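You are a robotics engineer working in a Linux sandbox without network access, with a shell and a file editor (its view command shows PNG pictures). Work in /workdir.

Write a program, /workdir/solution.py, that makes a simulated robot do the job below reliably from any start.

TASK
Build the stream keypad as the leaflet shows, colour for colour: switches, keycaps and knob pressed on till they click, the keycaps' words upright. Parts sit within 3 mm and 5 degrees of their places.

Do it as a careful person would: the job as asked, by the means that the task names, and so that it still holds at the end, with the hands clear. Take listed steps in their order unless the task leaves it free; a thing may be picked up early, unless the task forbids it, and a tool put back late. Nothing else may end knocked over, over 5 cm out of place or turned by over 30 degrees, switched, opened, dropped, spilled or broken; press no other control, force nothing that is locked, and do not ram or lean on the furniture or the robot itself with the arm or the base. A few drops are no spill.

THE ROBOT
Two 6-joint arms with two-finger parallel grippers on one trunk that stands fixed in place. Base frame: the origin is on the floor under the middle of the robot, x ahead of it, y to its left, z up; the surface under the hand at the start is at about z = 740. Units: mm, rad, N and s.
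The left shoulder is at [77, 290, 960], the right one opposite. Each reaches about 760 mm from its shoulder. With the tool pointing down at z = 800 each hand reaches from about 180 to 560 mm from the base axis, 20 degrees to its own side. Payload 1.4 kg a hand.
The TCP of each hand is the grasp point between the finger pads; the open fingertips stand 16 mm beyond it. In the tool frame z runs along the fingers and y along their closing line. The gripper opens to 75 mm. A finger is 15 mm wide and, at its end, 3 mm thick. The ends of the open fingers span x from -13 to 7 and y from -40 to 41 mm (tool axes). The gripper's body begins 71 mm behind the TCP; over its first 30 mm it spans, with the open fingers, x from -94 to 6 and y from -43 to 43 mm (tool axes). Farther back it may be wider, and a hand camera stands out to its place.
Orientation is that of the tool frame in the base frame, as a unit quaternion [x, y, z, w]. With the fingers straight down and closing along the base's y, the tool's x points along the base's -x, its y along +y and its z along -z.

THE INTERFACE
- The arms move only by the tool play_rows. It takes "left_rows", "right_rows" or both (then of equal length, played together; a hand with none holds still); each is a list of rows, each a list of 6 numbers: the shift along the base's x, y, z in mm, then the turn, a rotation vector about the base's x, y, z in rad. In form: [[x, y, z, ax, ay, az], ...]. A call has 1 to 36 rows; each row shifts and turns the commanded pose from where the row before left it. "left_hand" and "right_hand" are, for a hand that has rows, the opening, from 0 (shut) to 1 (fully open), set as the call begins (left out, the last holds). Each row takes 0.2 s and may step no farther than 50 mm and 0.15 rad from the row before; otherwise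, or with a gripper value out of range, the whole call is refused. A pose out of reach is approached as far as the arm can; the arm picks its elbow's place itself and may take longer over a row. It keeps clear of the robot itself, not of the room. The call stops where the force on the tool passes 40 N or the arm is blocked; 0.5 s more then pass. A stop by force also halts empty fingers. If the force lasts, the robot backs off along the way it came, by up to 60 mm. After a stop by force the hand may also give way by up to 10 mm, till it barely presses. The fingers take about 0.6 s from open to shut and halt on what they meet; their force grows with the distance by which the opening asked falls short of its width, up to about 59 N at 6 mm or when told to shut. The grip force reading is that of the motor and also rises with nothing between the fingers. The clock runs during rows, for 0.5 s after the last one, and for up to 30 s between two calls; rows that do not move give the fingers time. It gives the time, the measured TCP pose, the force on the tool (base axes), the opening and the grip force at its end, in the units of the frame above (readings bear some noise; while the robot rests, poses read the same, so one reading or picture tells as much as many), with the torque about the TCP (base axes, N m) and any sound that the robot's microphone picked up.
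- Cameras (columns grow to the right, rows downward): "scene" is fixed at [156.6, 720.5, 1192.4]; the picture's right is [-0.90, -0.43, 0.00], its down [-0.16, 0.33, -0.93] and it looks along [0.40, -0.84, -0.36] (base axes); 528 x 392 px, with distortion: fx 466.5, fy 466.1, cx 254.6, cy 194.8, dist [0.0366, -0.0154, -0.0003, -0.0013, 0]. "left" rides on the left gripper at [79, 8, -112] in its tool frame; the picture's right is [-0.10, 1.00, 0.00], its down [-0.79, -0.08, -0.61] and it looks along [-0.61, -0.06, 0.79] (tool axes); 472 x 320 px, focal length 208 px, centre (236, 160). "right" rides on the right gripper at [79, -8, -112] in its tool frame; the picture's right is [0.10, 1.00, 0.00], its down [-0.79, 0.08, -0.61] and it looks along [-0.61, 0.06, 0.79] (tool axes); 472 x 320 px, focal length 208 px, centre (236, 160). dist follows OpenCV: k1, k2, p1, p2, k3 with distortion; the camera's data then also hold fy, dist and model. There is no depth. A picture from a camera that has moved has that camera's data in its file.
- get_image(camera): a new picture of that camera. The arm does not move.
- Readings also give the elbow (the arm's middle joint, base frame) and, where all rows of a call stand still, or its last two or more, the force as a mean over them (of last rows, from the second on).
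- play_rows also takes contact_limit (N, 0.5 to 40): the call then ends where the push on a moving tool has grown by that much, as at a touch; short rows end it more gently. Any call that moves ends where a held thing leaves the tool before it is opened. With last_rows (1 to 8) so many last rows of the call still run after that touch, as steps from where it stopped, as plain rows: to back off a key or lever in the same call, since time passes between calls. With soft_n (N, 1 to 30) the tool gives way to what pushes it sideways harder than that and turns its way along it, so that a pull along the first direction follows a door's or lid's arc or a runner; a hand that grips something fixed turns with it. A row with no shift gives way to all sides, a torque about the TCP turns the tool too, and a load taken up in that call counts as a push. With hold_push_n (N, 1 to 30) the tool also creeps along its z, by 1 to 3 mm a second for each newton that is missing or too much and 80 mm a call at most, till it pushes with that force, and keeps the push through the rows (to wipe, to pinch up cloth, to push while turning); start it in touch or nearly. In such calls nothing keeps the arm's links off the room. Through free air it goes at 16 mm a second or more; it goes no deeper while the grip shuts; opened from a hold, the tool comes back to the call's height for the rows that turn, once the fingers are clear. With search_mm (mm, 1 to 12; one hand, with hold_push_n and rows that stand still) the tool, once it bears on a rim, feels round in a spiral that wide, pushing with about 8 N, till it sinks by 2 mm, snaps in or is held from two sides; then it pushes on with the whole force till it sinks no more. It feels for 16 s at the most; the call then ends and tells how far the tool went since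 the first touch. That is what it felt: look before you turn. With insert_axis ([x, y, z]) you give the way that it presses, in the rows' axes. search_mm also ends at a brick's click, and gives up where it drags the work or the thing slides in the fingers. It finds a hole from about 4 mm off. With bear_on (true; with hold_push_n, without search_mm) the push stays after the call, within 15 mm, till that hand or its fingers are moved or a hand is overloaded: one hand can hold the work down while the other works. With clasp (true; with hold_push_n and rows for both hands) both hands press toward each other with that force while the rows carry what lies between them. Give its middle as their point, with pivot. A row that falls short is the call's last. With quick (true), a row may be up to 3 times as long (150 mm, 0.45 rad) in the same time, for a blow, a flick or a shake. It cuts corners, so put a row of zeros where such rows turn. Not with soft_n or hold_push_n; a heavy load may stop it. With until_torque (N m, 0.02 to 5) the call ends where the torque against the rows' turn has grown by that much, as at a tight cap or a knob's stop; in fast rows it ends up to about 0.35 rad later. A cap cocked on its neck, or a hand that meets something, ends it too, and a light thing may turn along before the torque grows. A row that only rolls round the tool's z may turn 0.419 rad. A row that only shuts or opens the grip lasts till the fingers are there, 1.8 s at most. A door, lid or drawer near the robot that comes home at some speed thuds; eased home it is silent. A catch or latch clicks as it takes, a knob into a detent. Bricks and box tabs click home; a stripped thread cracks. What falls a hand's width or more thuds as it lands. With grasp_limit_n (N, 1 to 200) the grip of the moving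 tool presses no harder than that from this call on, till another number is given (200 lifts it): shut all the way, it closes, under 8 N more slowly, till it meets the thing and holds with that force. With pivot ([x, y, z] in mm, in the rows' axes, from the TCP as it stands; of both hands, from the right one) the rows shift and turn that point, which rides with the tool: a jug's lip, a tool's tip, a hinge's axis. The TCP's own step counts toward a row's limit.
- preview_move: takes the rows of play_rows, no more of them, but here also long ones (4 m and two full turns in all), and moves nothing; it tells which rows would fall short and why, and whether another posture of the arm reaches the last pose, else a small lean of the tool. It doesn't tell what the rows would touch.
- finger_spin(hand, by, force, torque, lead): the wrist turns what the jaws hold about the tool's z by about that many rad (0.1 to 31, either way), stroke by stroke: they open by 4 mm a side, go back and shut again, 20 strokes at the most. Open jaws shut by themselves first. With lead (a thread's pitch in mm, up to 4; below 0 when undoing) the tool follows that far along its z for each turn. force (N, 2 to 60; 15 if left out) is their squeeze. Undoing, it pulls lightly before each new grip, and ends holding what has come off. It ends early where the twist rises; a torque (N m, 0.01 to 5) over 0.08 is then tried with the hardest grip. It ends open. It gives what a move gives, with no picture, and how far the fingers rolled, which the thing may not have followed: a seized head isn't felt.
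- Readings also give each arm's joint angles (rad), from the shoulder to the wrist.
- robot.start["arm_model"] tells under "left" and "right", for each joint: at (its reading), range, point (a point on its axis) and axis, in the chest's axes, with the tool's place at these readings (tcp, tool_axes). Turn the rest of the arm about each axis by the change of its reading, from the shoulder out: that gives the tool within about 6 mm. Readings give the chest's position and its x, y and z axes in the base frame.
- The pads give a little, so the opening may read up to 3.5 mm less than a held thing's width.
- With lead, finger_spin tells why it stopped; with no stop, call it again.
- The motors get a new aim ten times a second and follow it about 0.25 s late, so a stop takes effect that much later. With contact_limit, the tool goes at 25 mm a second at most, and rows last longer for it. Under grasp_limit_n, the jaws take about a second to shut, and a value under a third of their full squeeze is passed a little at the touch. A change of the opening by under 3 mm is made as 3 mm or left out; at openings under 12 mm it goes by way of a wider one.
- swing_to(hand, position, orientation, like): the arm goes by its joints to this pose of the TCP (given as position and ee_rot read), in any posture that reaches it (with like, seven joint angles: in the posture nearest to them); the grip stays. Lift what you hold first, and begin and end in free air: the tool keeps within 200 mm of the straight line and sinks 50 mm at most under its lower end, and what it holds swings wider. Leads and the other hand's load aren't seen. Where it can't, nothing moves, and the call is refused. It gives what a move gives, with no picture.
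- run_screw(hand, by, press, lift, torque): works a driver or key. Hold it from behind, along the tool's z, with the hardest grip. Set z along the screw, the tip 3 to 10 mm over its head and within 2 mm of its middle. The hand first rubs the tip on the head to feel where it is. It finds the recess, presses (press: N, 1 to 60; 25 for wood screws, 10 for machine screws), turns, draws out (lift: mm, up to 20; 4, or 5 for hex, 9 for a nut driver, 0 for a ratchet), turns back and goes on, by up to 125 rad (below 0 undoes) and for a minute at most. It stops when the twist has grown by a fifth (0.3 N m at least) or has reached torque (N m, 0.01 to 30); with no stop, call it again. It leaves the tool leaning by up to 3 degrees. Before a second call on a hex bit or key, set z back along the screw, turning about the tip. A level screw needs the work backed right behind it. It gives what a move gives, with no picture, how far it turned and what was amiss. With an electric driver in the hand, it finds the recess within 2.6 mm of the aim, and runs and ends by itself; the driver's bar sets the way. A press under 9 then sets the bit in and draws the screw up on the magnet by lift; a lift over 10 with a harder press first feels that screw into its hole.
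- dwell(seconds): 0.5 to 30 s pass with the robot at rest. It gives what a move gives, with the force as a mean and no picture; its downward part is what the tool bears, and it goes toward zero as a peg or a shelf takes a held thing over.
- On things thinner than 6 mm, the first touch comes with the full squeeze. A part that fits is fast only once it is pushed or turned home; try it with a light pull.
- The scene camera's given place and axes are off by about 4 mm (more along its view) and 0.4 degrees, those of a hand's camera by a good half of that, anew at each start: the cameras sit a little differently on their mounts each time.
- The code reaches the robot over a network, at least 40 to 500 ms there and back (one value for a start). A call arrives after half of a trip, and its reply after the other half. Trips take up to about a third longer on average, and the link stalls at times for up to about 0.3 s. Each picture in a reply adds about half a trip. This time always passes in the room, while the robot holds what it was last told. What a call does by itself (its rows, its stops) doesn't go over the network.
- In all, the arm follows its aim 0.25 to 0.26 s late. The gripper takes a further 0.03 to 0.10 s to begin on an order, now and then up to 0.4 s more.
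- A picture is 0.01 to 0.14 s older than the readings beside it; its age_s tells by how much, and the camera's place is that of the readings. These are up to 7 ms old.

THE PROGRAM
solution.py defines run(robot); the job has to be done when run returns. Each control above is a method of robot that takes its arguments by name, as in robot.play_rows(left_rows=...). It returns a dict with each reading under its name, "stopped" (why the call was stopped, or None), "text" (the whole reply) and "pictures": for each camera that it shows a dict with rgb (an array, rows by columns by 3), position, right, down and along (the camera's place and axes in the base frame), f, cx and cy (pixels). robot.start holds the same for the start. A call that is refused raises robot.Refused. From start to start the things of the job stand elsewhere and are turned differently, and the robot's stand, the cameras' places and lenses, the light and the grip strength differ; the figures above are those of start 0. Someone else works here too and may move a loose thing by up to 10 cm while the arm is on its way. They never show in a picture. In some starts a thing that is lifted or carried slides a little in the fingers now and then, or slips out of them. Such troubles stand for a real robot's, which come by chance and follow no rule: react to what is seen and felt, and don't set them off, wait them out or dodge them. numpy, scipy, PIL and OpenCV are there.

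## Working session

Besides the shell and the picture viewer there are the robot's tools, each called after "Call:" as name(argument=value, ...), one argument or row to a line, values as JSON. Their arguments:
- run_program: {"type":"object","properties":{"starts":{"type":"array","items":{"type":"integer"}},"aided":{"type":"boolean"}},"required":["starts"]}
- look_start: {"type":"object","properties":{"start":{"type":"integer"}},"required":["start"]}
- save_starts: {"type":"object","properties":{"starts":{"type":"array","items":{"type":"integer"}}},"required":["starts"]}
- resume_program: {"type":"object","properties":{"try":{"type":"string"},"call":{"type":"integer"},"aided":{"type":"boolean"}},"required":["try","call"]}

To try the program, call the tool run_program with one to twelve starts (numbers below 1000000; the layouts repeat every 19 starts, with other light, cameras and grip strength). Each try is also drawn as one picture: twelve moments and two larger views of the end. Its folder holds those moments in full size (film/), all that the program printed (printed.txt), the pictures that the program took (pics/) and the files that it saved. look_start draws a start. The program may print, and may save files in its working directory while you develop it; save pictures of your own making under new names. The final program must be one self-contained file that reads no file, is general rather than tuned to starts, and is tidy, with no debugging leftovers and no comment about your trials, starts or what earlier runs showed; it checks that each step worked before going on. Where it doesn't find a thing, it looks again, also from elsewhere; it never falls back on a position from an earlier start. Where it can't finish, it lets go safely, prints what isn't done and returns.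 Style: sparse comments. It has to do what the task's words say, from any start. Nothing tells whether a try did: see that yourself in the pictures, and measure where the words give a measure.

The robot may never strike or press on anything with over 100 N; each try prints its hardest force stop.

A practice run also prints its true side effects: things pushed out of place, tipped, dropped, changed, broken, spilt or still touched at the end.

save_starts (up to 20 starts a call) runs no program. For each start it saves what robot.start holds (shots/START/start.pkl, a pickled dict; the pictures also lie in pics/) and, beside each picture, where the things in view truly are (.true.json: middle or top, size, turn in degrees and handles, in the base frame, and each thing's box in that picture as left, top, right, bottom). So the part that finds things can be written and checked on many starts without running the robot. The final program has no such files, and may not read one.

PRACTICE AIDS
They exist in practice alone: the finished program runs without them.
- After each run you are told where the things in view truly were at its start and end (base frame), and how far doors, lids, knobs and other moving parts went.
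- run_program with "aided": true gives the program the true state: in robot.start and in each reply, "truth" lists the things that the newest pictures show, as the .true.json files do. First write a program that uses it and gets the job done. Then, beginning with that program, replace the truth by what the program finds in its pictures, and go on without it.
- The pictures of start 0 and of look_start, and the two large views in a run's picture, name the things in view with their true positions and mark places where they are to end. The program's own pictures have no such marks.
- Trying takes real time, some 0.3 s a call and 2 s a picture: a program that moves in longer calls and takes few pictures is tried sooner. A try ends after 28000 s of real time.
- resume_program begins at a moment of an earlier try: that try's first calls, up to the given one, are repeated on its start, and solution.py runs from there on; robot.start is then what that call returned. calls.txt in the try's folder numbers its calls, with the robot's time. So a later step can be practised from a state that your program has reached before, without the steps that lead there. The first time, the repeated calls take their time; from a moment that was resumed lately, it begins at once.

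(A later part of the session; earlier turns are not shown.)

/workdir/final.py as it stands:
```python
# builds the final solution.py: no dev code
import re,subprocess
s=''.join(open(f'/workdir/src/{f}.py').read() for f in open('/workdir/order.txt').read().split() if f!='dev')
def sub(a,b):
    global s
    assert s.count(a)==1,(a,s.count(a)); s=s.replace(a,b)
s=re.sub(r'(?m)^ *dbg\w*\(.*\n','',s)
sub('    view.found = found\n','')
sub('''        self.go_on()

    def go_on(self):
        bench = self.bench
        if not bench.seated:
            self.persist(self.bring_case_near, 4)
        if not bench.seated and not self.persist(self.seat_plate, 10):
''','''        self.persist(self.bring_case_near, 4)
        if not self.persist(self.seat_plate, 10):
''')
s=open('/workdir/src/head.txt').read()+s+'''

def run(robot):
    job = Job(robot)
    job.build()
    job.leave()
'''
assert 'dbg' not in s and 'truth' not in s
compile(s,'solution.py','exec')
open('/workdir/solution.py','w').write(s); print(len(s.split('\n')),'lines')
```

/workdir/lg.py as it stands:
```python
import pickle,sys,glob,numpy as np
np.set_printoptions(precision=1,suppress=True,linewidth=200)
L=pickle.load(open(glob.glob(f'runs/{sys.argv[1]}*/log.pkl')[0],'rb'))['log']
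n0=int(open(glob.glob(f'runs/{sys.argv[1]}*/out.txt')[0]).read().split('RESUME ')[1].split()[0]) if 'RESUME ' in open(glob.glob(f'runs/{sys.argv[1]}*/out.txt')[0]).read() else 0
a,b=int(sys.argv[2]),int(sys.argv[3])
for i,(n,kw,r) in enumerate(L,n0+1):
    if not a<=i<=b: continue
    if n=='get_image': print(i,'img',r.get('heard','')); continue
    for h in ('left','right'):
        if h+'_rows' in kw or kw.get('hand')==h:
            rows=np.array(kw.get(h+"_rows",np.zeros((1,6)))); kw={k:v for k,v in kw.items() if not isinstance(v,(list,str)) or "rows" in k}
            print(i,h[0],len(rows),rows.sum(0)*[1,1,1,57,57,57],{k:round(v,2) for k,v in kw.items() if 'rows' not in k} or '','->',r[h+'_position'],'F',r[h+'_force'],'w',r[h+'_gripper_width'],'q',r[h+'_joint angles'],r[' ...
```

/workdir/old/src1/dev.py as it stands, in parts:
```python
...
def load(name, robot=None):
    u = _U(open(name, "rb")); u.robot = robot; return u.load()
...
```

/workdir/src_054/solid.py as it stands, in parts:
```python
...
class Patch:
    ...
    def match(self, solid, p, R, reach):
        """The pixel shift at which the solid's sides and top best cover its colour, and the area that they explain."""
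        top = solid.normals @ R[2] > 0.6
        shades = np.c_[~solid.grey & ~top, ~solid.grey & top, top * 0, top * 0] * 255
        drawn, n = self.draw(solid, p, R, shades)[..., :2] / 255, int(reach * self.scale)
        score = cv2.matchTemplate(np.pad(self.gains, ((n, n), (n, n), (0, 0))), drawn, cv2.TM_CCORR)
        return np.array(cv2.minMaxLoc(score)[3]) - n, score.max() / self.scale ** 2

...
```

Call:
run_program(
  starts=[76,78,80,81,83,86,87,88,89,92,93,94],
  aided=true,
)

```text
start 76: the program ran to its end; ended at 2126 s after 911 calls; force stops 0; side effects: none; picture: runs/058_start76/film.png
truly, at the start (base frame, mm): keypad case middle [627.0, -20.0, 766.0], turned -90.0 degrees; switch plate middle [717.0, -20.0, 759.0], turned -90.0 degrees; keypad switch middle [530.0, -266.0, 757.0], turned -91.0 degrees; stream keycap middle [416.0, 138.0, 745.0], turned 162.0 degrees; keypad switch middle [377.0, 92.0, 748.0], turned 156.0 degrees; stream keycap middle [450.0, -149.0, 745.0], turned -4.0 degrees; keypad switch middle [447.0, 61.0, 747.0], turned 177.0 degrees; stream keycap middle [383.0, -72.0, 745.0], turned 47.0 degrees; keypad switch middle [475.0, -227.0, 757.0], turned 63.0 degrees; stream keycap middle [419.0, -207.0, 745.0], turned -124.0 degrees; keypad switch middle [494.0, -17.0, 757.0], turned -85.0 degrees; stream keycap middle [457.0, 214.0, 752.0], turned 47.0 degrees; keypad switch middle [418.0, 1.0, 748.0], turned -61.0 degrees; stream keycap middle [536.0, 167.0, 754.0], turned -118.0 degrees; volume knob middle [367.0, -153.0, 748.0], turned -178.0 degrees; keypad work board middle [622.0, -20.0, 748.0], turned -90.0 degrees
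truly, at the end (base frame, mm): keypad case middle [522.0, 48.0, 766.0], turned -88.0 degrees; switch plate middle [521.0, 65.0, 771.0], turned -88.0 degrees; keypad switch middle [519.0, 125.0, 777.0], turned -88.0 degrees; stream keycap middle [519.0, 125.0, 787.0], turned -88.0 degrees; keypad switch middle [520.0, 101.0, 777.0], turned -178.0 degrees; stream keycap middle [520.0, 101.0, 787.0], turned -88.0 degrees; keypad switch middle [521.0, 77.0, 777.0], turned 3.0 degrees; stream keycap middle [521.0, 77.0, 787.0], turned -88.0 degrees; keypad switch middle [521.0, 53.0, 777.0], turned 91.0 degrees; stream keycap middle [521.0, 53.0, 787.0], turned -87.0 degrees; keypad switch middle [522.0, 29.0, 777.0], turned 3.0 degrees; stream keycap middle [522.0, 29.0, 787.0], turned -88.0 degrees; keypad switch middle [523.0, 5.0, 777.0], turned -88.0 degrees; stream keycap middle [523.0, 5.0, 787.0], turned -88.0 degrees; volume knob middle [525.0, -40.0, 780.0], turned 153.0 degrees; teal t-shirt middle [652.0, 420.0, 751.0], its own corners (two of the hem, then the upper outer ends) [[495.0, 374.0, 749.0], [495.0, 466.0, 750.0], [597.0, 520.0, 750.0], [597.0, 319.0, 750.0]], the middle of its top edge [469.0, 420.0, 742.0], 28% lying open
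Trying again: the fingers do not get to their place
Trying again: the fingers do not get to their place
Trying again: the left hand was stopped on its way down
Trying again: the fingers do not get to their place
The keypad is built.

start 78: the program ran to its end; ended at 1970 s after 920 calls; force stops 0; side effects: none; picture: runs/058_start78/film.png
truly, at the start (base frame, mm): keypad case middle [627.0, 80.0, 766.0], turned -90.0 degrees; switch plate middle [717.0, 80.0, 759.0], turned -90.0 degrees; keypad switch middle [596.0, -167.0, 757.0], turned 50.0 degrees; stream keycap middle [428.0, 200.0, 745.0], turned -163.0 degrees; keypad switch middle [358.0, 62.0, 748.0], turned -147.0 degrees; stream keycap middle [418.0, -156.0, 745.0], turned -62.0 degrees; keypad switch middle [548.0, 308.0, 757.0], turned -30.0 degrees; stream keycap middle [550.0, 269.0, 754.0], turned 46.0 degrees; keypad switch middle [610.0, -124.0, 757.0], turned -152.0 degrees; stream keycap middle [608.0, -71.0, 754.0], turned -9.0 degrees; keypad switch middle [516.0, 78.0, 757.0], turned 0.0 degrees; stream keycap middle [489.0, 268.0, 754.0], turned -26.0 degrees; keypad switch middle [434.0, 39.0, 748.0], turned -45.0 degrees; stream keycap middle [453.0, 108.0, 751.0], turned -119.0 degrees; volume knob middle [492.0, -145.0, 757.0], turned 112.0 degrees; keypad work board middle [622.0, 80.0, 748.0], turned -90.0 degrees
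truly, at the end (base frame, mm): keypad case middle [523.0, 11.0, 766.0], turned -91.0 degrees; switch plate middle [524.0, 28.0, 771.0], turned -91.0 degrees; keypad switch middle [525.0, 88.0, 777.0], turned -2.0 degrees; stream keycap middle [525.0, 88.0, 787.0], turned -92.0 degrees; keypad switch middle [525.0, 64.0, 777.0], turned -91.0 degrees; stream keycap middle [525.0, 64.0, 787.0], turned -91.0 degrees; keypad switch middle [524.0, 40.0, 777.0], turned -1.0 degrees; stream keycap middle [524.0, 40.0, 787.0], turned -91.0 degrees; keypad switch middle [523.0, 16.0, 777.0], turned 177.0 degrees; stream keycap middle [523.0, 16.0, 787.0], turned -92.0 degrees; keypad switch middle [523.0, -8.0, 777.0], turned -91.0 degrees; stream keycap middle [523.0, -8.0, 787.0], turned -93.0 degrees; keypad switch middle [522.0, -32.0, 777.0], turned -92.0 degrees; stream keycap middle [522.0, -32.0, 787.0], turned -92.0 degrees; volume knob middle [521.0, -77.0, 780.0], turned 107.0 degrees
The keypad is built.

start 80: the program ran to its end; ended at 1633 s after 715 calls; force stops 0; side effects: none; picture: runs/058_start80/film.png
truly, at the start (base frame, mm): keypad case middle [527.0, 30.0, 766.0], turned -90.0 degrees; switch plate middle [617.0, 30.0, 759.0], turned -90.0 degrees; keypad switch middle [439.0, -204.0, 757.0], turned -138.0 degrees; stream keycap middle [267.0, 13.0, 745.0], turned -77.0 degrees; keypad switch middle [349.0, 193.0, 748.0], turned 176.0 degrees; stream keycap middle [367.0, -178.0, 754.0], turned -142.0 degrees; keypad switch middle [292.0, 58.0, 748.0], turned 21.0 degrees; stream keycap middle [383.0, 257.0, 754.0], turned 34.0 degrees; keypad switch middle [271.0, -122.0, 748.0], turned -12.0 degrees; stream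 keycap middle [377.0, -222.0, 754.0], turned -45.0 degrees; keypad switch middle [484.0, 234.0, 757.0], turned -130.0 degrees; stream keycap middle [306.0, 131.0, 745.0], turned 69.0 degrees; keypad switch middle [309.0, -56.0, 748.0], turned -164.0 degrees; stream keycap middle [262.0, 151.0, 745.0], turned 0.0 degrees; volume knob middle [482.0, -189.0, 757.0], turned -52.0 degrees; keypad work board middle [522.0, 30.0, 748.0], turned -90.0 degrees
truly, at the end (base frame, mm): keypad case middle [430.0, -5.0, 766.0], turned -91.0 degrees; switch plate middle [430.0, 12.0, 771.0], turned -91.0 degrees; keypad switch middle [431.0, 72.0, 777.0], turned -91.0 degrees; stream keycap middle [431.0, 72.0, 787.0], turned -91.0 degrees; keypad switch middle [431.0, 48.0, 777.0], turned -180.0 degrees; stream keycap middle [431.0, 48.0, 787.0], turned -91.0 degrees; stream keycap middle [430.0, 24.0, 787.0], turned -91.0 degrees; stream keycap middle [430.0, 0.0, 787.0], turned -91.0 degrees; stream keycap middle [430.0, -24.0, 787.0], turned -91.0 degrees; keypad switch middle [430.0, -48.0, 777.0], turned 89.0 degrees; stream keycap middle [430.0, -48.0, 787.0], turned -90.0 degrees; volume knob middle [429.0, -93.0, 780.0], turned -62.0 degrees; teal t-shirt middle [552.0, 470.0, 751.0], its own corners (two of the hem, then the upper outer ends) [[395.0, 424.0, 749.0], [395.0, 516.0, 750.0], [497.0, 570.0, 750.0], [497.0, 369.0, 750.0]], the middle of its top edge [369.0, 470.0, 742.0], 28% lying open
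The keypad is built.

start 81: the program ran to its end; ended at 1505 s after 716 calls; force stops 0; side effects: none; picture: runs/058_start81/film.png
truly, at the start (base frame, mm): keypad case middle [583.0, -19.0, 766.0], turned -89.0 degrees; switch plate middle [673.0, -17.0, 759.0], turned -89.0 degrees; keypad switch middle [469.0, -224.0, 757.0], turned -1.0 degrees; stream keycap middle [496.0, 71.0, 754.0], turned 156.0 degrees; keypad switch middle [344.0, -20.0, 748.0], turned 152.0 degrees; stream keycap middle [338.0, -128.0, 745.0], turned -86.0 degrees; keypad switch middle [496.0, -48.0, 757.0], turned -82.0 degrees; stream keycap middle [334.0, -72.0, 745.0], turned 38.0 degrees; keypad switch middle [425.0, -228.0, 757.0], turned 49.0 degrees; stream keycap middle [376.0, -154.0, 745.0], turned 25.0 degrees; keypad switch middle [343.0, 60.0, 748.0], turned -71.0 degrees; stream keycap middle [383.0, 48.0, 745.0], turned 53.0 degrees; keypad switch middle [305.0, 119.0, 748.0], turned 45.0 degrees; stream keycap middle [526.0, 192.0, 754.0], turned -7.0 degrees; volume knob middle [360.0, -222.0, 748.0], turned 77.0 degrees; keypad work board middle [578.0, -19.0, 748.0], turned -89.0 degrees
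truly, at the end (base frame, mm): keypad case middle [486.0, -23.0, 766.0], turned -88.0 degrees; switch plate middle [485.0, -6.0, 771.0], turned -88.0 degrees; keypad switch middle [483.0, 54.0, 777.0], turned 2.0 degrees; stream keycap middle [483.0, 54.0, 787.0], turned -88.0 degrees; keypad switch middle [484.0, 30.0, 777.0], turned -177.0 degrees; stream keycap middle [484.0, 30.0, 787.0], turned -88.0 degrees; keypad switch middle [485.0, 6.0, 777.0], turned -89.0 degrees; stream keycap middle [485.0, 6.0, 787.0], turned -88.0 degrees; keypad switch middle [486.0, -18.0, 777.0], turned 2.0 degrees; stream keycap middle [486.0, -18.0, 787.0], turned -89.0 degrees; keypad switch middle [487.0, -42.0, 777.0], turned -88.0 degrees; stream keycap middle [487.0, -42.0, 787.0], turned -89.0 degrees; keypad switch middle [487.0, -66.0, 777.0], turned 2.0 degrees; stream keycap middle [487.0, -66.0, 787.0], turned -88.0 degrees; volume knob middle [489.0, -111.0, 780.0], turned 77.0 degrees; teal t-shirt middle [602.0, 420.0, 751.0], its own corners (two of the hem, then the upper outer ends) [[445.0, 374.0, 749.0], [445.0, 466.0, 750.0], [547.0, 520.0, 750.0], [547.0, 319.0, 750.0]], the middle of its top edge [419.0, 420.0, 742.0], 28% lying open
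Trying again: the fingers do not get to their place
The keypad is built.

start 83: the program ran to its end; ended at 2268 s after 1011 calls; force stops 0; side effects: none; picture: runs/058_start83/film.png
truly, at the start (base frame, mm): keypad case middle [633.0, 43.0, 766.0], turned -89.0 degrees; switch plate middle [723.0, 44.0, 759.0], turned -89.0 degrees; keypad switch middle [507.0, -49.0, 757.0], turned 115.0 degrees; stream keycap middle [548.0, 262.0, 754.0], turned -68.0 degrees; keypad switch middle [416.0, 188.0, 748.0], turned -89.0 degrees; stream keycap middle [609.0, -165.0, 754.0], turned 139.0 degrees; keypad switch middle [546.0, 15.0, 757.0], turned -82.0 degrees; stream keycap middle [389.0, -20.0, 745.0], turned 64.0 degrees; keypad switch middle [550.0, -268.0, 747.0], turned -108.0 degrees; stream keycap middle [525.0, -213.0, 754.0], turned 26.0 degrees; keypad switch middle [415.0, 151.0, 748.0], turned -120.0 degrees; stream keycap middle [435.0, 0.0, 745.0], turned 142.0 degrees; keypad switch middle [449.0, 184.0, 747.0], turned -159.0 degrees; stream keycap middle [585.0, 249.0, 754.0], turned 116.0 degrees; volume knob middle [425.0, -71.0, 748.0], turned -70.0 degrees
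truly, at the end (base frame, mm): keypad case middle [532.0, -26.0, 766.0], turned -90.0 degrees; switch plate middle [532.0, -9.0, 771.0], turned -90.0 degrees; stream keycap middle [532.0, 51.0, 787.0], turned -90.0 degrees; stream keycap middle [532.0, 27.0, 787.0], turned -90.0 degrees; keypad switch middle [532.0, 3.0, 779.0], turned -90.0 degrees; stream keycap middle [532.0, 3.0, 788.0], turned -90.0 degrees; keypad switch middle [532.0, -21.0, 777.0], turned 90.0 degrees; stream keycap middle [532.0, -21.0, 787.0], turned -90.0 degrees; keypad switch middle [532.0, -45.0, 777.0], turned 179.0 degrees; stream keycap middle [532.0, -45.0, 787.0], turned -91.0 degrees; keypad switch middle [532.0, -69.0, 777.0], turned -90.0 degrees; stream keycap middle [532.0, -69.0, 787.0], turned -91.0 degrees; volume knob middle [532.0, -114.0, 780.0], turned -91.0 degrees; teal t-shirt middle [652.0, 470.0, 751.0], its own corners (two of the hem, then the upper outer ends) [[495.0, 424.0, 749.0], [495.0, 516.0, 750.0], [597.0, 570.0, 750.0], [597.0, 369.0, 750.0]], the middle of its top edge [469.0, 470.0, 742.0], 28% lying open
Trying again: no arm reaches the plate
Trying again: the yellow switch is not to be seen
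The keypad is built.

start 86: the program ran to its end; ended at 1552 s after 711 calls; force stops 0; side effects: none; picture: runs/058_start86/film.png
truly, at the start (base frame, mm): keypad case middle [527.0, 130.0, 766.0], turned -90.0 degrees; switch plate middle [617.0, 130.0, 759.0], turned -90.0 degrees; keypad switch middle [372.0, -46.0, 757.0], turned -3.0 degrees; stream keycap middle [348.0, 318.0, 745.0], turned -26.0 degrees; keypad switch middle [443.0, 341.0, 757.0], turned -33.0 degrees; stream keycap middle [279.0, 21.0, 745.0], turned -119.0 degrees; keypad switch middle [400.0, 356.0, 757.0], turned -42.0 degrees; stream keycap middle [391.0, 130.0, 754.0], turned 92.0 degrees; keypad switch middle [504.0, -98.0, 757.0], turned 84.0 degrees; stream keycap middle [447.0, -150.0, 752.0], turned 146.0 degrees; keypad switch middle [296.0, 122.0, 748.0], turned 132.0 degrees; stream keycap middle [332.0, 205.0, 745.0], turned 83.0 degrees; keypad switch middle [298.0, 177.0, 748.0], turned 94.0 degrees; stream keycap middle [222.0, 164.0, 745.0], turned 104.0 degrees; volume knob middle [456.0, -86.0, 757.0], turned -63.0 degrees; keypad work board middle [522.0, 130.0, 748.0], turned -90.0 degrees
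truly, at the end (base frame, mm): keypad case middle [426.0, 110.0, 766.0], turned -90.0 degrees; switch plate middle [426.0, 127.0, 771.0], turned -90.0 degrees; keypad switch middle [426.0, 187.0, 777.0], turned 90.0 degrees; stream keycap middle [426.0, 187.0, 787.0], turned -90.0 degrees; keypad switch middle [426.0, 163.0, 777.0], turned 0.0 degrees; stream keycap middle [426.0, 163.0, 787.0], turned -90.0 degrees; keypad switch middle [426.0, 139.0, 777.0], turned -89.0 degrees; stream keycap middle [426.0, 139.0, 787.0], turned -91.0 degrees; keypad switch middle [426.0, 115.0, 777.0], turned 89.0 degrees; stream keycap middle [426.0, 115.0, 787.0], turned -91.0 degrees; keypad switch middle [426.0, 91.0, 777.0], turned -180.0 degrees; stream keycap middle [426.0, 91.0, 787.0], turned -90.0 degrees; keypad switch middle [426.0, 67.0, 777.0], turned 180.0 degrees; stream keycap middle [426.0, 67.0, 787.0], turned -89.0 degrees; volume knob middle [426.0, 22.0, 780.0], turned -63.0 degrees; teal t-shirt middle [552.0, 570.0, 751.0], its own corners (two of the hem, then the upper outer ends) [[395.0, 524.0, 749.0], [395.0, 616.0, 750.0], [497.0, 670.0, 750.0], [497.0, 469.0, 750.0]], the middle of its top edge [369.0, 570.0, 742.0], 28% lying open
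The keypad is built.

start 87: the program ran to its end; ended at 1843 s after 792 calls; force stops 0; side effects: none; picture: runs/058_start87/film.png
truly, at the start (base frame, mm): keypad case middle [637.0, -21.0, 766.0], turned 89.0 degrees; switch plate middle [717.0, 30.0, 759.0], turned -90.0 degrees; keypad switch middle [515.0, -174.0, 757.0], turned -145.0 degrees; stream keycap middle [450.0, 42.0, 749.0], turned 10.0 degrees; keypad switch middle [539.0, 167.0, 757.0], turned -104.0 degrees; stream keycap middle [364.0, -74.0, 745.0], turned -43.0 degrees; keypad switch middle [360.0, 108.0, 748.0], turned 27.0 degrees; stream keycap middle [421.0, -22.0, 745.0], turned 20.0 degrees; keypad switch middle [626.0, -218.0, 757.0], turned 29.0 degrees; stream keycap middle [412.0, -142.0, 745.0], turned 33.0 degrees; keypad switch middle [405.0, 139.0, 748.0], turned 180.0 degrees; stream keycap middle [342.0, 155.0, 745.0], turned -141.0 degrees; keypad switch middle [562.0, 243.0, 757.0], turned -99.0 degrees; stream keycap middle [494.0, 237.0, 754.0], turned -170.0 degrees; volume knob middle [504.0, -218.0, 757.0], turned -58.0 degrees
truly, at the end (base frame, mm): keypad case middle [525.0, -47.0, 766.0], turned 89.0 degrees; switch plate middle [525.0, -64.0, 771.0], turned -91.0 degrees; keypad switch middle [524.0, -124.0, 777.0], turned 178.0 degrees; stream keycap middle [524.0, -124.0, 787.0], turned 88.0 degrees; keypad switch middle [524.0, -100.0, 777.0], turned -91.0 degrees; stream keycap middle [524.0, -100.0, 787.0], turned 89.0 degrees; keypad switch middle [525.0, -76.0, 777.0], turned -2.0 degrees; stream keycap middle [525.0, -76.0, 787.0], turned 88.0 degrees; keypad switch middle [525.0, -52.0, 777.0], turned 0.0 degrees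; stream keycap middle [525.0, -52.0, 787.0], turned 88.0 degrees; keypad switch middle [526.0, -28.0, 777.0], turned 89.0 degrees; stream keycap middle [526.0, -28.0, 787.0], turned 88.0 degrees; keypad switch middle [526.0, -4.0, 777.0], turned -93.0 degrees; stream keycap middle [526.0, -4.0, 787.0], turned 88.0 degrees; volume knob middle [527.0, 41.0, 780.0], turned -28.0 degrees; teal t-shirt middle [652.0, 470.0, 751.0], its own corners (two of the hem, then the upper outer ends) [[495.0, 424.0, 749.0], [495.0, 516.0, 750.0], [597.0, 570.0, 750.0], [597.0, 369.0, 750.0]], the middle of its top edge [469.0, 470.0, 742.0], 28% lying open
Trying again: the case is no longer where it was
The keypad is built.

start 88: the program ran to its end; ended at 1943 s after 750 calls; force stops 0; side effects: none; picture: runs/058_start88/film.png
truly, at the start (base frame, mm): keypad case middle [627.0, 30.0, 766.0], turned -90.0 degrees; switch plate middle [717.0, 30.0, 759.0], turned -90.0 degrees; keypad switch middle [556.0, -171.0, 757.0], turned -177.0 degrees; stream keycap middle [342.0, 111.0, 745.0], turned -135.0 degrees; keypad switch middle [485.0, 225.0, 757.0], turned -136.0 degrees; stream keycap middle [449.0, -84.0, 745.0], turned -130.0 degrees; keypad switch middle [544.0, 227.0, 757.0], turned -66.0 degrees; stream keycap middle [478.0, 264.0, 754.0], turned -134.0 degrees; keypad switch middle [618.0, -227.0, 757.0], turned 83.0 degrees; stream keycap middle [448.0, -192.0, 745.0], turned -98.0 degrees; keypad switch middle [402.0, 88.0, 748.0], turned 83.0 degrees; stream keycap middle [393.0, 184.0, 745.0], turned 131.0 degrees; keypad switch middle [450.0, 136.0, 748.0], turned 135.0 degrees; stream keycap middle [372.0, 25.0, 745.0],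 turned 68.0 degrees; volume knob middle [541.0, -221.0, 757.0], turned -58.0 degrees; keypad work board middle [622.0, 30.0, 748.0], turned -90.0 degrees
truly, at the end (base frame, mm): keypad case middle [524.0, -36.0, 766.0], turned -91.0 degrees; switch plate middle [524.0, -19.0, 771.0], turned -91.0 degrees; stream keycap middle [525.0, 41.0, 787.0], turned -93.0 degrees; stream keycap middle [525.0, 17.0, 787.0], turned -91.0 degrees; stream keycap middle [524.0, -7.0, 787.0], turned -94.0 degrees; stream keycap middle [524.0, -31.0, 787.0], turned -91.0 degrees; keypad switch middle [524.0, -55.0, 777.0], turned -2.0 degrees; stream keycap middle [524.0, -55.0, 787.0], turned -92.0 degrees; keypad switch middle [523.0, -79.0, 777.0], turned 90.0 degrees; stream keycap middle [523.0, -79.0, 787.0], turned -91.0 degrees; volume knob middle [523.0, -124.0, 780.0], turned -120.0 degrees; teal t-shirt middle [652.0, 470.0, 751.0], its own corners (two of the hem, then the upper outer ends) [[495.0, 424.0, 749.0], [495.0, 516.0, 750.0], [597.0, 570.0, 750.0], [597.0, 369.0, 750.0]], the middle of its top edge [469.0, 470.0, 742.0], 28% lying open
The keypad is built.

start 89: the program ran to its end; ended at 1446 s after 619 calls; force stops 0; side effects: none; picture: runs/058_start89/film.png
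truly, at the start (base frame, mm): keypad case middle [534.0, 135.0, 766.0], turned -90.0 degrees; switch plate middle [624.0, 135.0, 759.0], turned -90.0 degrees; keypad switch middle [310.0, 64.0, 748.0], turned -88.0 degrees; stream keycap middle [338.0, 200.0, 745.0], turned 165.0 degrees; keypad switch middle [293.0, 266.0, 748.0], turned -93.0 degrees; stream keycap middle [459.0, -54.0, 754.0], turned -10.0 degrees; keypad switch middle [360.0, 276.0, 748.0], turned 179.0 degrees; stream keycap middle [383.0, 339.0, 754.0], turned 162.0 degrees; keypad switch middle [420.0, -67.0, 757.0], turned -18.0 degrees; stream keycap middle [522.0, -110.0, 754.0], turned -75.0 degrees; keypad switch middle [430.0, 326.0, 757.0], turned 40.0 degrees; stream keycap middle [289.0, 170.0, 745.0], turned 165.0 degrees; keypad switch middle [341.0, 98.0, 748.0], turned -163.0 degrees; stream keycap middle [347.0, 134.0, 745.0], turned -15.0 degrees; volume knob middle [301.0, -50.0, 748.0], turned 67.0 degrees; keypad work board middle [529.0, 135.0, 748.0], turned -90.0 degrees
truly, at the end (base frame, mm): keypad case middle [433.0, 97.0, 766.0], turned -92.0 degrees; switch plate middle [433.0, 114.0, 771.0], turned -92.0 degrees; keypad switch middle [435.0, 174.0, 777.0], turned -2.0 degrees; stream keycap middle [435.0, 174.0, 787.0], turned -92.0 degrees; stream keycap middle [435.0, 150.0, 787.0], turned -92.0 degrees; stream keycap middle [434.0, 126.0, 787.0], turned -92.0 degrees; keypad switch middle [433.0, 102.0, 777.0], turned -2.0 degrees; stream keycap middle [433.0, 102.0, 787.0], turned -92.0 degrees; keypad switch middle [432.0, 78.0, 777.0], turned -2.0 degrees; stream keycap middle [432.0, 78.0, 787.0], turned -92.0 degrees; keypad switch middle [431.0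, 54.0, 777.0], turned -92.0 degrees; stream keycap middle [431.0, 54.0, 787.0], turned -92.0 degrees; volume knob middle [429.0, 9.0, 780.0], turned 116.0 degrees; teal t-shirt middle [552.0, 570.0, 751.0], its own corners (two of the hem, then the upper outer ends) [[395.0, 524.0, 749.0], [395.0, 616.0, 750.0], [497.0, 670.0, 750.0], [497.0, 469.0, 750.0]], the middle of its top edge [369.0, 570.0, 742.0], 28% lying open; keypad work board middle [529.0, 135.0, 748.0], turned -90.0 degrees
The keypad is built.

start 92: the program ran to its end; ended at 1319 s after 619 calls; force stops 0; side effects: none; picture: runs/058_start92/film.png
truly, at the start (base frame, mm): keypad case middle [527.0, 30.0, 766.0], turned -90.0 degrees; switch plate middle [617.0, 30.0, 759.0], turned -90.0 degrees; keypad switch middle [463.0, -164.0, 757.0], turned 163.0 degrees; stream keycap middle [271.0, 80.0, 745.0], turned -104.0 degrees; keypad switch middle [341.0, 195.0, 748.0], turned 87.0 degrees; stream keycap middle [325.0, -40.0, 745.0], turned 113.0 degrees; keypad switch middle [392.0, 219.0, 757.0], turned -65.0 degrees; stream keycap middle [385.0, 167.0, 754.0], turned -108.0 degrees; keypad switch middle [516.0, -227.0, 757.0], turned 60.0 degrees; stream keycap middle [307.0, -184.0, 745.0], turned -93.0 degrees; keypad switch middle [311.0, 90.0, 748.0], turned 6.0 degrees; stream keycap middle [435.0, 120.0, 754.0], turned 67.0 degrees; keypad switch middle [303.0, 234.0, 748.0], turned 136.0 degrees; stream keycap middle [321.0, 142.0, 745.0], turned -111.0 degrees; volume knob middle [393.0, -189.0, 757.0], turned 51.0 degrees; keypad work board middle [522.0, 30.0, 748.0], turned -90.0 degrees
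truly, at the end (base frame, mm): keypad case middle [431.0, -4.0, 766.0], turned -91.0 degrees; switch plate middle [431.0, 13.0, 771.0], turned -91.0 degrees; keypad switch middle [432.0, 73.0, 777.0], turned 179.0 degrees; stream keycap middle [432.0, 73.0, 787.0], turned -90.0 degrees; keypad switch middle [431.0, 49.0, 777.0], turned 90.0 degrees; stream keycap middle [431.0, 49.0, 787.0], turned -90.0 degrees; keypad switch middle [431.0, 25.0, 777.0], turned -91.0 degrees; stream keycap middle [431.0, 25.0, 787.0], turned -91.0 degrees; keypad switch middle [431.0, 1.0, 777.0], turned 0.0 degrees; stream keycap middle [431.0, 1.0, 787.0], turned -91.0 degrees; keypad switch middle [431.0, -23.0, 777.0], turned -91.0 degrees; stream keycap middle [431.0, -23.0, 787.0], turned -91.0 degrees; keypad switch middle [431.0, -47.0, 777.0], turned 180.0 degrees; stream keycap middle [431.0, -47.0, 787.0], turned -91.0 degrees; volume knob middle [430.0, -92.0, 780.0], turned 59.0 degrees; teal t-shirt middle [552.0, 470.0, 751.0], its own corners (two of the hem, then the upper outer ends) [[395.0, 424.0, 749.0], [395.0, 516.0, 750.0], [497.0, 570.0, 750.0], [497.0, 369.0, 750.0]], the middle of its top edge [369.0, 470.0, 742.0], 28% lying open
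The keypad is built.

start 93: the program ran to its end; ended at 1586 s after 677 calls; force stops 0; side effects: none; picture: runs/058_start93/film.png
truly, at the start (base frame, mm): keypad case middle [577.0, -70.0, 766.0], turned -90.0 degrees; switch plate middle [667.0, -70.0, 759.0], turned -90.0 degrees; keypad switch middle [472.0, -309.0, 757.0], turned -130.0 degrees; stream keycap middle [399.0, -10.0, 745.0], turned 12.0 degrees; keypad switch middle [306.0, -26.0, 748.0], turned -52.0 degrees; stream keycap middle [568.0, -217.0, 754.0], turned -4.0 degrees; keypad switch middle [330.0, -65.0, 748.0], turned 153.0 degrees; stream keycap middle [375.0, -79.0, 745.0], turned 4.0 degrees; keypad switch middle [414.0, -260.0, 757.0], turned -51.0 degrees; stream keycap middle [516.0, -265.0, 754.0], turned 141.0 degrees; keypad switch middle [429.0, 155.0, 757.0], turned -154.0 degrees; stream keycap middle [451.0, 119.0, 754.0], turned -137.0 degrees; keypad switch middle [298.0, 27.0, 748.0], turned 149.0 degrees; stream keycap middle [308.0, -116.0, 745.0], turned 148.0 degrees; volume knob middle [380.0, -182.0, 748.0], turned 97.0 degrees; keypad work board middle [572.0, -70.0, 748.0], turned -90.0 degrees
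truly, at the end (base frame, mm): keypad case middle [475.0, -33.0, 766.0], turned -89.0 degrees; switch plate middle [475.0, -16.0, 771.0], turned -89.0 degrees; keypad switch middle [473.0, 44.0, 777.0], turned -89.0 degrees; stream keycap middle [473.0, 44.0, 787.0], turned -89.0 degrees; keypad switch middle [474.0, 20.0, 777.0], turned -89.0 degrees; stream keycap middle [474.0, 20.0, 787.0], turned -89.0 degrees; keypad switch middle [474.0, -4.0, 777.0], turned 92.0 degrees; stream keycap middle [474.0, -4.0, 787.0], turned -88.0 degrees; keypad switch middle [475.0, -28.0, 777.0], turned 0.0 degrees; stream keycap middle [475.0, -28.0, 787.0], turned -90.0 degrees; keypad switch middle [475.0, -52.0, 777.0], turned -178.0 degrees; stream keycap middle [475.0, -52.0, 787.0], turned -89.0 degrees; keypad switch middle [476.0, -76.0, 777.0], turned 91.0 degrees; stream keycap middle [476.0, -76.0, 787.0], turned -89.0 degrees; volume knob middle [477.0, -121.0, 780.0], turned 76.0 degrees; teal t-shirt middle [602.0, 370.0, 751.0], its own corners (two of the hem, then the upper outer ends) [[445.0, 324.0, 749.0], [445.0, 416.0, 750.0], [547.0, 470.0, 750.0], [547.0, 269.0, 750.0]], the middle of its top edge [419.0, 370.0, 742.0], 28% lying open
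Trying again: the yellow switch is no longer where it was
The keypad is built.

start 94: the program ran to its end; ended at 1263 s after 593 calls; force stops 0; side effects: none; picture: runs/058_start94/film.png
truly, at the start (base frame, mm): keypad case middle [527.0, 80.0, 766.0], turned -90.0 degrees; switch plate middle [617.0, 80.0, 759.0], turned -90.0 degrees; keypad switch middle [277.0, -37.0, 748.0], turned 54.0 degrees; stream keycap middle [324.0, 67.0, 745.0], turned -33.0 degrees; keypad switch middle [231.0, 79.0, 748.0], turned -165.0 degrees; stream keycap middle [540.0, -149.0, 754.0], turned -139.0 degrees; keypad switch middle [453.0, 272.0, 757.0], turned 80.0 degrees; stream keycap middle [256.0, 170.0, 745.0], turned -59.0 degrees; keypad switch middle [392.0, -111.0, 757.0], turned -13.0 degrees; stream keycap middle [331.0, 20.0, 745.0], turned -87.0 degrees; keypad switch middle [333.0, 121.0, 748.0], turned 6.0 degrees; stream keycap middle [275.0, 103.0, 745.0], turned 24.0 degrees; keypad switch middle [286.0, 43.0, 748.0], turned 170.0 degrees; stream keycap middle [381.0, 266.0, 754.0], turned -112.0 degrees; volume knob middle [320.0, -35.0, 748.0], turned -88.0 degrees; keypad work board middle [522.0, 80.0, 748.0], turned -90.0 degrees
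truly, at the end (base frame, mm): keypad case middle [428.0, 45.0, 766.0], turned -91.0 degrees; switch plate middle [429.0, 62.0, 771.0], turned -91.0 degrees; stream keycap middle [429.0, 74.0, 787.0], turned -91.0 degrees; stream keycap middle [428.0, 50.0, 787.0], turned -91.0 degrees; stream keycap middle [428.0, 26.0, 787.0], turned -90.0 degrees; keypad switch middle [428.0, 2.0, 777.0], turned 90.0 degrees; stream keycap middle [428.0, 2.0, 787.0], turned -89.0 degrees; volume knob middle [428.0, -43.0, 780.0], turned -86.0 degrees; teal t-shirt middle [552.0, 520.0, 751.0], its own corners (two of the hem, then the upper outer ends) [[395.0, 474.0, 749.0], [395.0, 566.0, 750.0], [497.0, 620.0, 750.0], [497.0, 419.0, 750.0]], the middle of its top edge [369.0, 520.0, 742.0], 28% lying open; keypad work board middle [522.0, 80.0, 748.0], turned -90.0 degrees
The keypad is built.
```

```bash
cd /workdir; python final.py; for d in runs/058_*; do echo "$d M=$(grep -c MOUNTED $d/out.txt) $(tail -1 $d/printed.txt) $(grep CKPT $d/out.txt | tail -1)"; grep "TROUBLE\|BUG\|NO CLICK\|40 N\|pop" $d/out.txt | cut -c1-110; done
```

```text
2082 lines
runs/058_start76 M=13 The keypad is built. 909 CKPT tealknob 909 cpu 199
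105 TROUBLE the fingers do not get to their place ['    arm.reach(*hold.tool(*bench.on_case(0)), 2.5)', '    r
167 TROUBLE the fingers do not get to their place ['    arm.reach(*hold.tool(*bench.plate), 2)', '    raise Tr
685 TROUBLE the left hand was stopped on its way down ['    self.come_down(arm, lambda: hold.tool(part.p, part
707 TROUBLE the fingers do not get to their place ['    arm.reach(p, R, 2.2)', '    raise Trouble("the fingers
runs/058_start78 M=13 The keypad is built. 918 CKPT tealknob 918 cpu 188
runs/058_start80 M=13 The keypad is built. 713 CKPT tealknob 713 cpu 151
runs/058_start81 M=13 The keypad is built. 714 CKPT tealknob 714 cpu 132
127 TROUBLE the fingers do not get to their place ['    arm.reach(*hold.tool(*bench.plate), 2)', '    raise Tr
runs/058_start83 M=13 The keypad is built. 1009 CKPT tealknob 1009 cpu 253
117 TROUBLE no arm reaches the plate ['    arm, hold, opening, middle = self.plan.plate_grip(*bench.plate)', '
290 TROUBLE the yellow switch is not to be seen ['  File "solution.py", line 1979, in mount', '    raise Troub
runs/058_start86 M=13 The keypad is built. 709 CKPT tealknob 709 cpu 144
runs/058_start87 M=13 The keypad is built. 790 CKPT tealknob 790 cpu 167
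215 TROUBLE the case is no longer where it was ['    seen(self.bench.look(arm, (8, 5, 3, 2)))', '    raise Tro
runs/058_start88 M=13 The keypad is built. 748 CKPT tealknob 748 cpu 173
runs/058_start89 M=13 The keypad is built. 617 CKPT tealknob 617 cpu 123
runs/058_start92 M=13 The keypad is built. 617 CKPT tealknob 617 cpu 121
runs/058_start93 M=13 The keypad is built. 675 CKPT tealknob 675 cpu 140
170 TROUBLE the yellow switch is no longer where it was ['    self.come_down(arm, lambda: hold.tool(part.p, pa
runs/058_start94 M=13 The keypad is built. 591 CKPT tealknob 591 cpu 129
```

```bash
cd /workdir; grep "MOUNTED\|TROUBLE" runs/058_start83/out.txt | cut -c1-120; python - <<'E'
import pickle
L=pickle.load(open('runs/058_start83/log.pkl','rb'))['log']
print([(i,r['heard']) for i,(n,kw,r) in enumerate(L,1) if r.get('heard')])
M=pickle.load(open('runs/058_start83/log.pkl','rb'))['metas']
last=None
for m in M:
    t=m['known'].get(('blue','switch')); c=m['known'].get(('orange','keycap'))
    s=(t['centre'],t['tilt'],t['foot_top_z'],c['centre'],c['tilt'])
    if s!=last and t['centre'][2]>770: print(m['n'],s)
    last=s
E
```

```text
117 TROUBLE no arm reaches the plate ['    arm, hold, opening, middle = self.plan.plate_grip(*bench.plate)', '    raise 
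236 MOUNTED red switch ['snap'] TRUE du 0 dv 1 h 0 yaw -90 tilt 0
290 TROUBLE the yellow switch is not to be seen ['  File "solution.py", line 1979, in mount', '    raise Trouble("the %s
348 MOUNTED yellow switch ['snap'] TRUE du 0 dv 1 h 0 yaw 0 tilt 0
437 MOUNTED blue switch [] TRUE du 0 dv 0 h 1 yaw 0 tilt 0
543 MOUNTED green switch ['snap'] TRUE du 0 dv 0 h 0 yaw -180 tilt 0
579 MOUNTED purple switch ['snap'] TRUE du 0 dv -0 h 0 yaw -91 tilt 0
643 MOUNTED orange switch ['snap'] TRUE du 0 dv -0 h 0 yaw 0 tilt 0
679 MOUNTED white keycap ['snap'] TRUE du 0 dv 0 h 12 yaw 0 tilt 0
745 MOUNTED green keycap ['snap'] TRUE du 0 dv 0 h 12 yaw -1 tilt 0
801 MOUNTED orange keycap ['snap'] TRUE du 0 dv 0 h 13 yaw 1 tilt 0
837 MOUNTED red keycap ['snap'] TRUE du 0 dv 0 h 12 yaw 0 tilt 0
899 MOUNTED blue keycap ['snap'] TRUE du 0 dv -0 h 12 yaw -1 tilt 0
963 MOUNTED yellow keycap ['snap'] TRUE du 0 dv -0 h 12 yaw -1 tilt 0
1009 MOUNTED teal knob ['snap'] TRUE du 0 dv -0 h 2 yaw -1 tilt 0
[(234, 'snap'), (346, 'snap'), (541, 'snap'), (575, 'snap'), (639, 'snap'), (675, 'snap'), (741, 'snap'), (797, 'snap'), (833, 'snap'), (895, 'snap'), (959, 'snap'), (1004, 'snap')]
68 ([336.0, 24.0, 777.0], 0, [769.0, 785.0], [389.0, -20.0, 745.0], 0)
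369 ([526.0, 1.0, 812.0], 1, [803.0, 820.0], [389.0, -20.0, 745.0], 0)
371 ([527.0, 0.0, 790.0], 2, [781.0, 798.0], [389.0, -20.0, 745.0], 0)
373 ([533.0, 4.0, 790.0], 1, [782.0, 799.0], [389.0, -20.0, 745.0], 0)
375 ([533.0, 2.0, 792.0], 1, [783.0, 801.0], [389.0, -20.0, 745.0], 0)
377 ([530.0, 5.0, 789.0], 1, [781.0, 798.0], [389.0, -20.0, 745.0], 0)
379 ([530.0, 2.0, 787.0], 1, [778.0, 795.0], [389.0, -20.0, 745.0], 0)
382 ([534.0, 3.0, 782.0], 1, [774.0, 791.0], [389.0, -20.0, 745.0], 0)
387 ([530.0, 4.0, 782.0], 1, [774.0, 791.0], [389.0, -20.0, 745.0], 0)
392 ([529.0, 1.0, 782.0], 1, [774.0, 791.0], [389.0, -20.0, 745.0], 0)
397 ([531.0, 3.0, 778.0], 1, [770.0, 787.0], [389.0, -20.0, 745.0], 0)
406 ([532.0, 3.0, 779.0], 0, [770.0, 787.0], [389.0, -20.0, 745.0], 0)
761 ([532.0, 3.0, 779.0], 0, [770.0, 787.0], [388.0, -20.0, 746.0], 0)
765 ([532.0, 3.0, 779.0], 0, [770.0, 787.0], [355.0, -33.0, 774.0], 0)
772 ([532.0, 3.0, 779.0], 0, [770.0, 787.0], [356.0, -34.0, 745.0], 0)
783 ([532.0, 3.0, 779.0], 0, [770.0, 787.0], [356.0, -34.0, 746.0], 0)
786 ([532.0, 3.0, 779.0], 0, [770.0, 787.0], [527.0, 4.0, 825.0], 1)
788 ([532.0, 3.0, 779.0], 0, [770.0, 787.0], [527.0, 1.0, 797.0], 1)
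790 ([532.0, 3.0, 779.0], 0, [770.0, 787.0], [532.0, 4.0, 798.0], 0)
792 ([532.0, 3.0, 779.0], 0, [770.0, 787.0], [531.0, 3.0, 798.0], 0)
795 ([532.0, 3.0, 778.0], 0, [770.0, 787.0], [532.0, 3.0, 789.0], 0)
803 ([532.0, 3.0, 779.0], 0, [770.0, 787.0], [532.0, 3.0, 788.0], 0)
```

```bash
cd /workdir && awk '$1>=350&&$1<=440' runs/058_start83/out.txt | grep -v "track\|sighted\|hover" | cut -c1-200; awk '$1>=786&&$1<=802' runs/058_start83/out.txt | cut -c1-160; python lg.py 058_start83 412 421 | cut -c1-220; echo; python - <<'E'
import glob,re,collections
# force at the click per run and kind
for d in sorted(glob.glob('/workdir/runs/05[48]*/out.txt')):
    out=collections.defaultdict(list); prev=0; cur=None; th=False
    for l in open(d):
        m=re.match(r'\d+\s+press (\d+) (?:True |False )?\[\s*(\S+)\s+(\S+)\s+(\S+)\s*\] (\S+) (.*)',l)
        if m:
            f=float(m[4]); 
            if 'snap' in m[6] and cur is None: cur='%.0f-%.0f%s'%(prev,f,'t' if float(m[5])<8 else '')
            prev=f
        if 'MOUNTED' in l:
            out[l.split()[3][:2]].append(cur or '?'); cur=None; prev=0
    print(d.split('/')[3][4:],*['%s %s'%(k,' '.join(v)) for k,v in out.items()],sep=' | ')
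E
```

```text
350   seen blue switch left [341.9  19.5 740. ] areas [196.] gains [714.] margin 59  | ERR [-0.3 -3.5  0.4] dyaw 1 tilt 0/0
352   seen blue switch left [340.9  17.8 740. ] areas [196. 244.] gains [712. 800.] margin 62  | ERR [-1.3 -5.2  0.4] dyaw 0 tilt 0/0
352   noted red [ 539. -261.    0.] 0.55
352   lost orange [380. -12. 740.]
352   lost teal [ 422. -108.  740.]
352 plan blue switch cost 1.1 right direct opening 25.3 hold [ 5.9  0.  22.1] tool z [ 0.3  0.3 -0.9] yaw 49
364   at part [0.6 0.9 0.3] [-0.1  0.2  0.9]
365   gripped 13.3 [-0.7  0.4  3. ]
366   hold [ 7.7  0.3 22.5] planned [ 5.9  0.  22.1] turn [-0.   1.1  0. ] {'board': (23, 21), 'case': (105, 56)}
366   lost blue [344.5  21.9 740. ]
380   landed [-0.5  1.9  4.1] [0.  0.8 2.4]
382   touch [0. 0.] [-0.4  2.3  4. ] [ 1.   1.8 11.2] 13.3 {'board': (314, 265), 'case': (169, 141)} TRUE du 0 dv 3 h 5 yaw 0 tilt 1 []
385   landed [-1.1 -1.   5.3] [-1.6 -0.3  2.9]
387   touch [ 0.  -0.2] [-1.2 -1.3  4.1] [-3.1 -1.4  9.7] 13.3 {'board': (316, 280), 'case': (170, 136)} TRUE du -0 dv -1 h 5 yaw 0 tilt 1 []
390   landed [ 1.8 -1.7  4.8] [-3.6 -3.2  3.9]
392   touch [0.2 0. ] [ 2.  -2.3  4. ] [-6.1 -3.6  8.6] 13.3 {'board': (319, 286), 'case': (169, 136)} TRUE du 2 dv -2 h 5 yaw 0 tilt 1 []
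395   landed [-1.2  1.2  5.9] [0.2 0.1 1.8]
397   touch [0.2 0. ] [-0.2  0.1  0.3] [-3.2 -1.1  8.4] 13.3 {'board': (311, 273), 'case': (167, 133)} TRUE du 0 dv 0 h 1 yaw 0 tilt 1 []
398   press 7 [-2.2 -1.9  7.8] 13.3 []
399   press 13 [ 0.1  0.3 13. ] 13.3 []
400   press 19 [-2.5 -1.5 18.6] 13.0 []
401   pressed [-1.7  0.3  1.7] TRUE du 0 dv 1 h 1 yaw -1 tilt 1
412   press 8 [ 2.   1.9 12.1] 6.5 []
413   press 14 [ 0.6  1.  17.6] 6.5 []
414   press 20 [-1.1  1.2 22.6] 6.5 []
416   thumbed 25.8 0.1 False
432   press 8 [-1.9 -0.3 11.3] 6.5 []
433   press 14 [ 0.9  0.9 17.3] 6.5 []
434   press 20 [-3.6 -0.7 21.1] 6.5 []
436   thumbed 24.2 0.2 False
437 MOUNTED blue switch [] TRUE du 0 dv 0 h 1 yaw 0 tilt 0
437 CKPT blueswitch 437 cpu 117
439   seen green keycap right [ 608.9 -174.9  749. ] areas [250.] gains [817.] margin 156 [ 1.6  0.   0.2 -0. ] | ERR [ 1.3 -0.1  0.5] dyaw -0 tilt 0/0
788   hover 12 [-3.9 -1.6 -6.6] [-1.7 -2.1  0.7]
790   hover 6 [1.  1.2 0.8] [-1.4 -0.2  1.8]
792   hover 6 [-0.6  0.6 -0. ] [-0.4  1.1  1.7]
793   landed [-1.1  1.2 16.3] [-0.1  0.7  1.1]
795   touch [0. 0.] [-0.6  1.1 13.7] [-2.2 -0.7  7.6] 16.6 {'board': (313, 289), 'case': (126, 99)} TRUE du 0 dv 0 h 14 yaw 0 tilt 0 []
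796   press 7 [-4.7 -3.6  8.4] 16.6 []
797   press 13 [ 0.4  0.2 14.3] 16.6 ['snap']
798   pressed [-1.   1.1 13.8] TRUE du 0 dv 0 h 13 yaw 0 tilt 0
801 MOUNTED orange keycap ['snap'] TRUE du 0 dv 0 h 13 yaw 1 tilt 0
801 CKPT orangekeycap 801 cpu 210
412 r 6 [-26.1 -15.7 -38.5  -3.7   6.4   0.2]  -> [533.4, 3.5, 797.6] F [2.1, 1.7, 12.2] w 6.5 q [0.59, 1.127, 0.0, 0.833, 0.806, 1.78, 0.574]  
413 r 6 [-20.9 -12.5 -26.   -2.7   4.7   0.1]  -> [533.3, 3.2, 795.3] F [2.1, 2.1, 18.0] w 6.5 q [0.59, 1.129, 0.0, 0.838, 0.799, 1.778, 0.569]  
414 r 6 [-12.1 -12.5 -22.2  -2.3   2.7  -0.3]  -> [531.6, 1.5, 792.0] F [-1.1, 1.6, 22.5] w 6.5 q [0.59, 1.131, 0.0, 0.845, 0.799, 1.78, 0.567]  
415 r 6 [ 10.1  -6.  -11.2  -0.4  -2.1  -0.9]  -> [532.4, 0.7, 791.2] F [-2.3, 1.6, 25.2] w 6.5 q [0.588, 1.134, 0.0, 0.843, 0.798, 1.784, 0.569]  
416 r 6 [ 42.9  43.1  88.    8.  -10.4   1.1]  -> [534.6, 3.7, 798.9] F [-1.4, -0.1, 8.4] w 6.5 q [0.588, 1.122, 0.0, 0.838, 0.798, 1.78, 0.569]  
417 r 9 [17.1  6.8 74.4  2.6 -5.2 -1. ]  -> [535.5, 2.9, 825.2] F [0.1, -0.3, -2.4] w 6.5 q [0.588, 1.098, 0.0, 0.782, 0.874, 1.782, 0.571]  
418 r 5 [-7.9  7.  12.6 -0.1  0.3  0.2] {'right_hand': 0.09} -> [534.8, 7.8, 847.8] F [3.3, 1.8, -0.6] w 6.5 q [0.595, 1.093, 0.0, 0.703, 0.949, 1.784, 0.579]  
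419 r 13 [ -2.7  -9.8 -40.5  -1.7   3.4   0.8]  -> [533.9, 4.6, 838.4] F [-0.6, 1.0, 1.7] w 6.5 q [0.592, 1.1, 0.0, 0.724, 0.935, 1.782, 0.578]  
420 img 
421 r 13 [ -1.4  -2.6 -26.7  -0.3   0.3  -0.1]  -> [533.2, 0.3, 811.1] F [-1.2, -0.2, 1.2] w 6.5 q [0.586, 1.098, 0.0, 0.836, 0.829, 1.785, 0.572]  

start55 | sw 16-22t 16-22 17-22 13-17 9-14 | ke 14-20 9-15 14-20 ? 12-20 | kn 8-14
start58 | sw 10-17t 10-15 ? 15-22t ? ? | ke 11-15 19-23 10-16 19-23 14-19 15-19 | kn 12-17
start60 | sw ? 11-15 11-16t 14-10t 14-12t 14-20 | ke 14-19 14-20 10-17 13-18 14-18 10-13 | kn 18-22
start63 | sw 16-22t ? 10-14 10-13 14-19 8-13 | ke 14-20 14-19 15-21 10-15 12-18 14-20 | kn 9-13
start65 | sw 16-22 17-23t 10-18 17-23t 17-24t 16-23 | ke 9-15 6-11 12-16 12-16 8-14 16-22 | kn 10-17
start66 | sw 17-23t 18-22 14-17t 14-21 10-14 16-22t | ke 11-17 19-22 10-15 9-14 14-19 9-16 | kn 9-12
start71 | sw 8-15 10-16 13-20 10-14 9-14 13-20 | ke 0-10 10-15 14-20 18-22 8-13 16-19 | kn 16-22
start72 | sw 10-14 21-25t 16-22t 12-17 15-21 10-17t | ke 8-11 18-20 10-14 13-18 12-15 11-17 | kn 15-21
start76 | sw ? 9-15 9-14 ? 18-22t 9-14 | ke 11-15 14-20 8-13 7-12 9-14 10-14 | kn 14-19
start78 | sw 17-22t 10-16t 17-23t 13-19 17-22t 10-14 | ke 15-21 14-20 20-24 14-19 14-20 9-15 | kn 15-19
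start80 | sw 18-23t 11-15 11-14 15-22t 15-20 15-21t | ke 14-20 14-19 18-20 14-19 10-15 20-23 | kn 13-18
start81 | sw 14-20 13-19 16-22t 18-21 14-20 20-12t | ke 14-20 8-14 15-18 14-20 7-12 16-21 | kn 14-19
start83 | sw 14-19t 15-19t ? 17-22t 14-21 8-14 | ke 9-14 16-20 8-14 20-25 14-17 20-22 | kn ?
start86 | sw 17-23t 12-17 11-14 10-15 10-15 16-22t | ke 20-24 13-19 10-15 20-22 9-14 14-20 | kn 9-15
start87 | sw 14-19 16-22t 11-14 13-16t 17-22t 10-16t | ke 13-19 9-14 16-18 8-13 13-19 14-19 | kn 9-14
start88 | sw 14-18 16-21t 22-27t 17-21t 10-17t 14-19 | ke 11-14 13-17 14-18 14-20 15-19 13-19 | kn 16-18
start89 | sw 8-14 17-23t 17-22t 10-15 16-22t 19-22t | ke 8-14 9-14 20-23 14-22 14-18 14-19 | kn 9-13
start92 | sw 16-22t 8-12 9-15 10-17t 16-22t 14-20 | ke 16-20 9-12 14-20 14-18 14-19 13-18 | kn 16-21
start93 | sw 11-17t 12-17t 9-13 14-20 16-20 16-23t | ke 14-20 15-21 13-19 15-20 15-23 14-20 | kn 14-19
start94 | sw 14-21 15-21 9-14 18-23t 10-15 14-19 | ke 12-17 8-13 17-21 11-16 14-20 10-15 | kn 8-13
```

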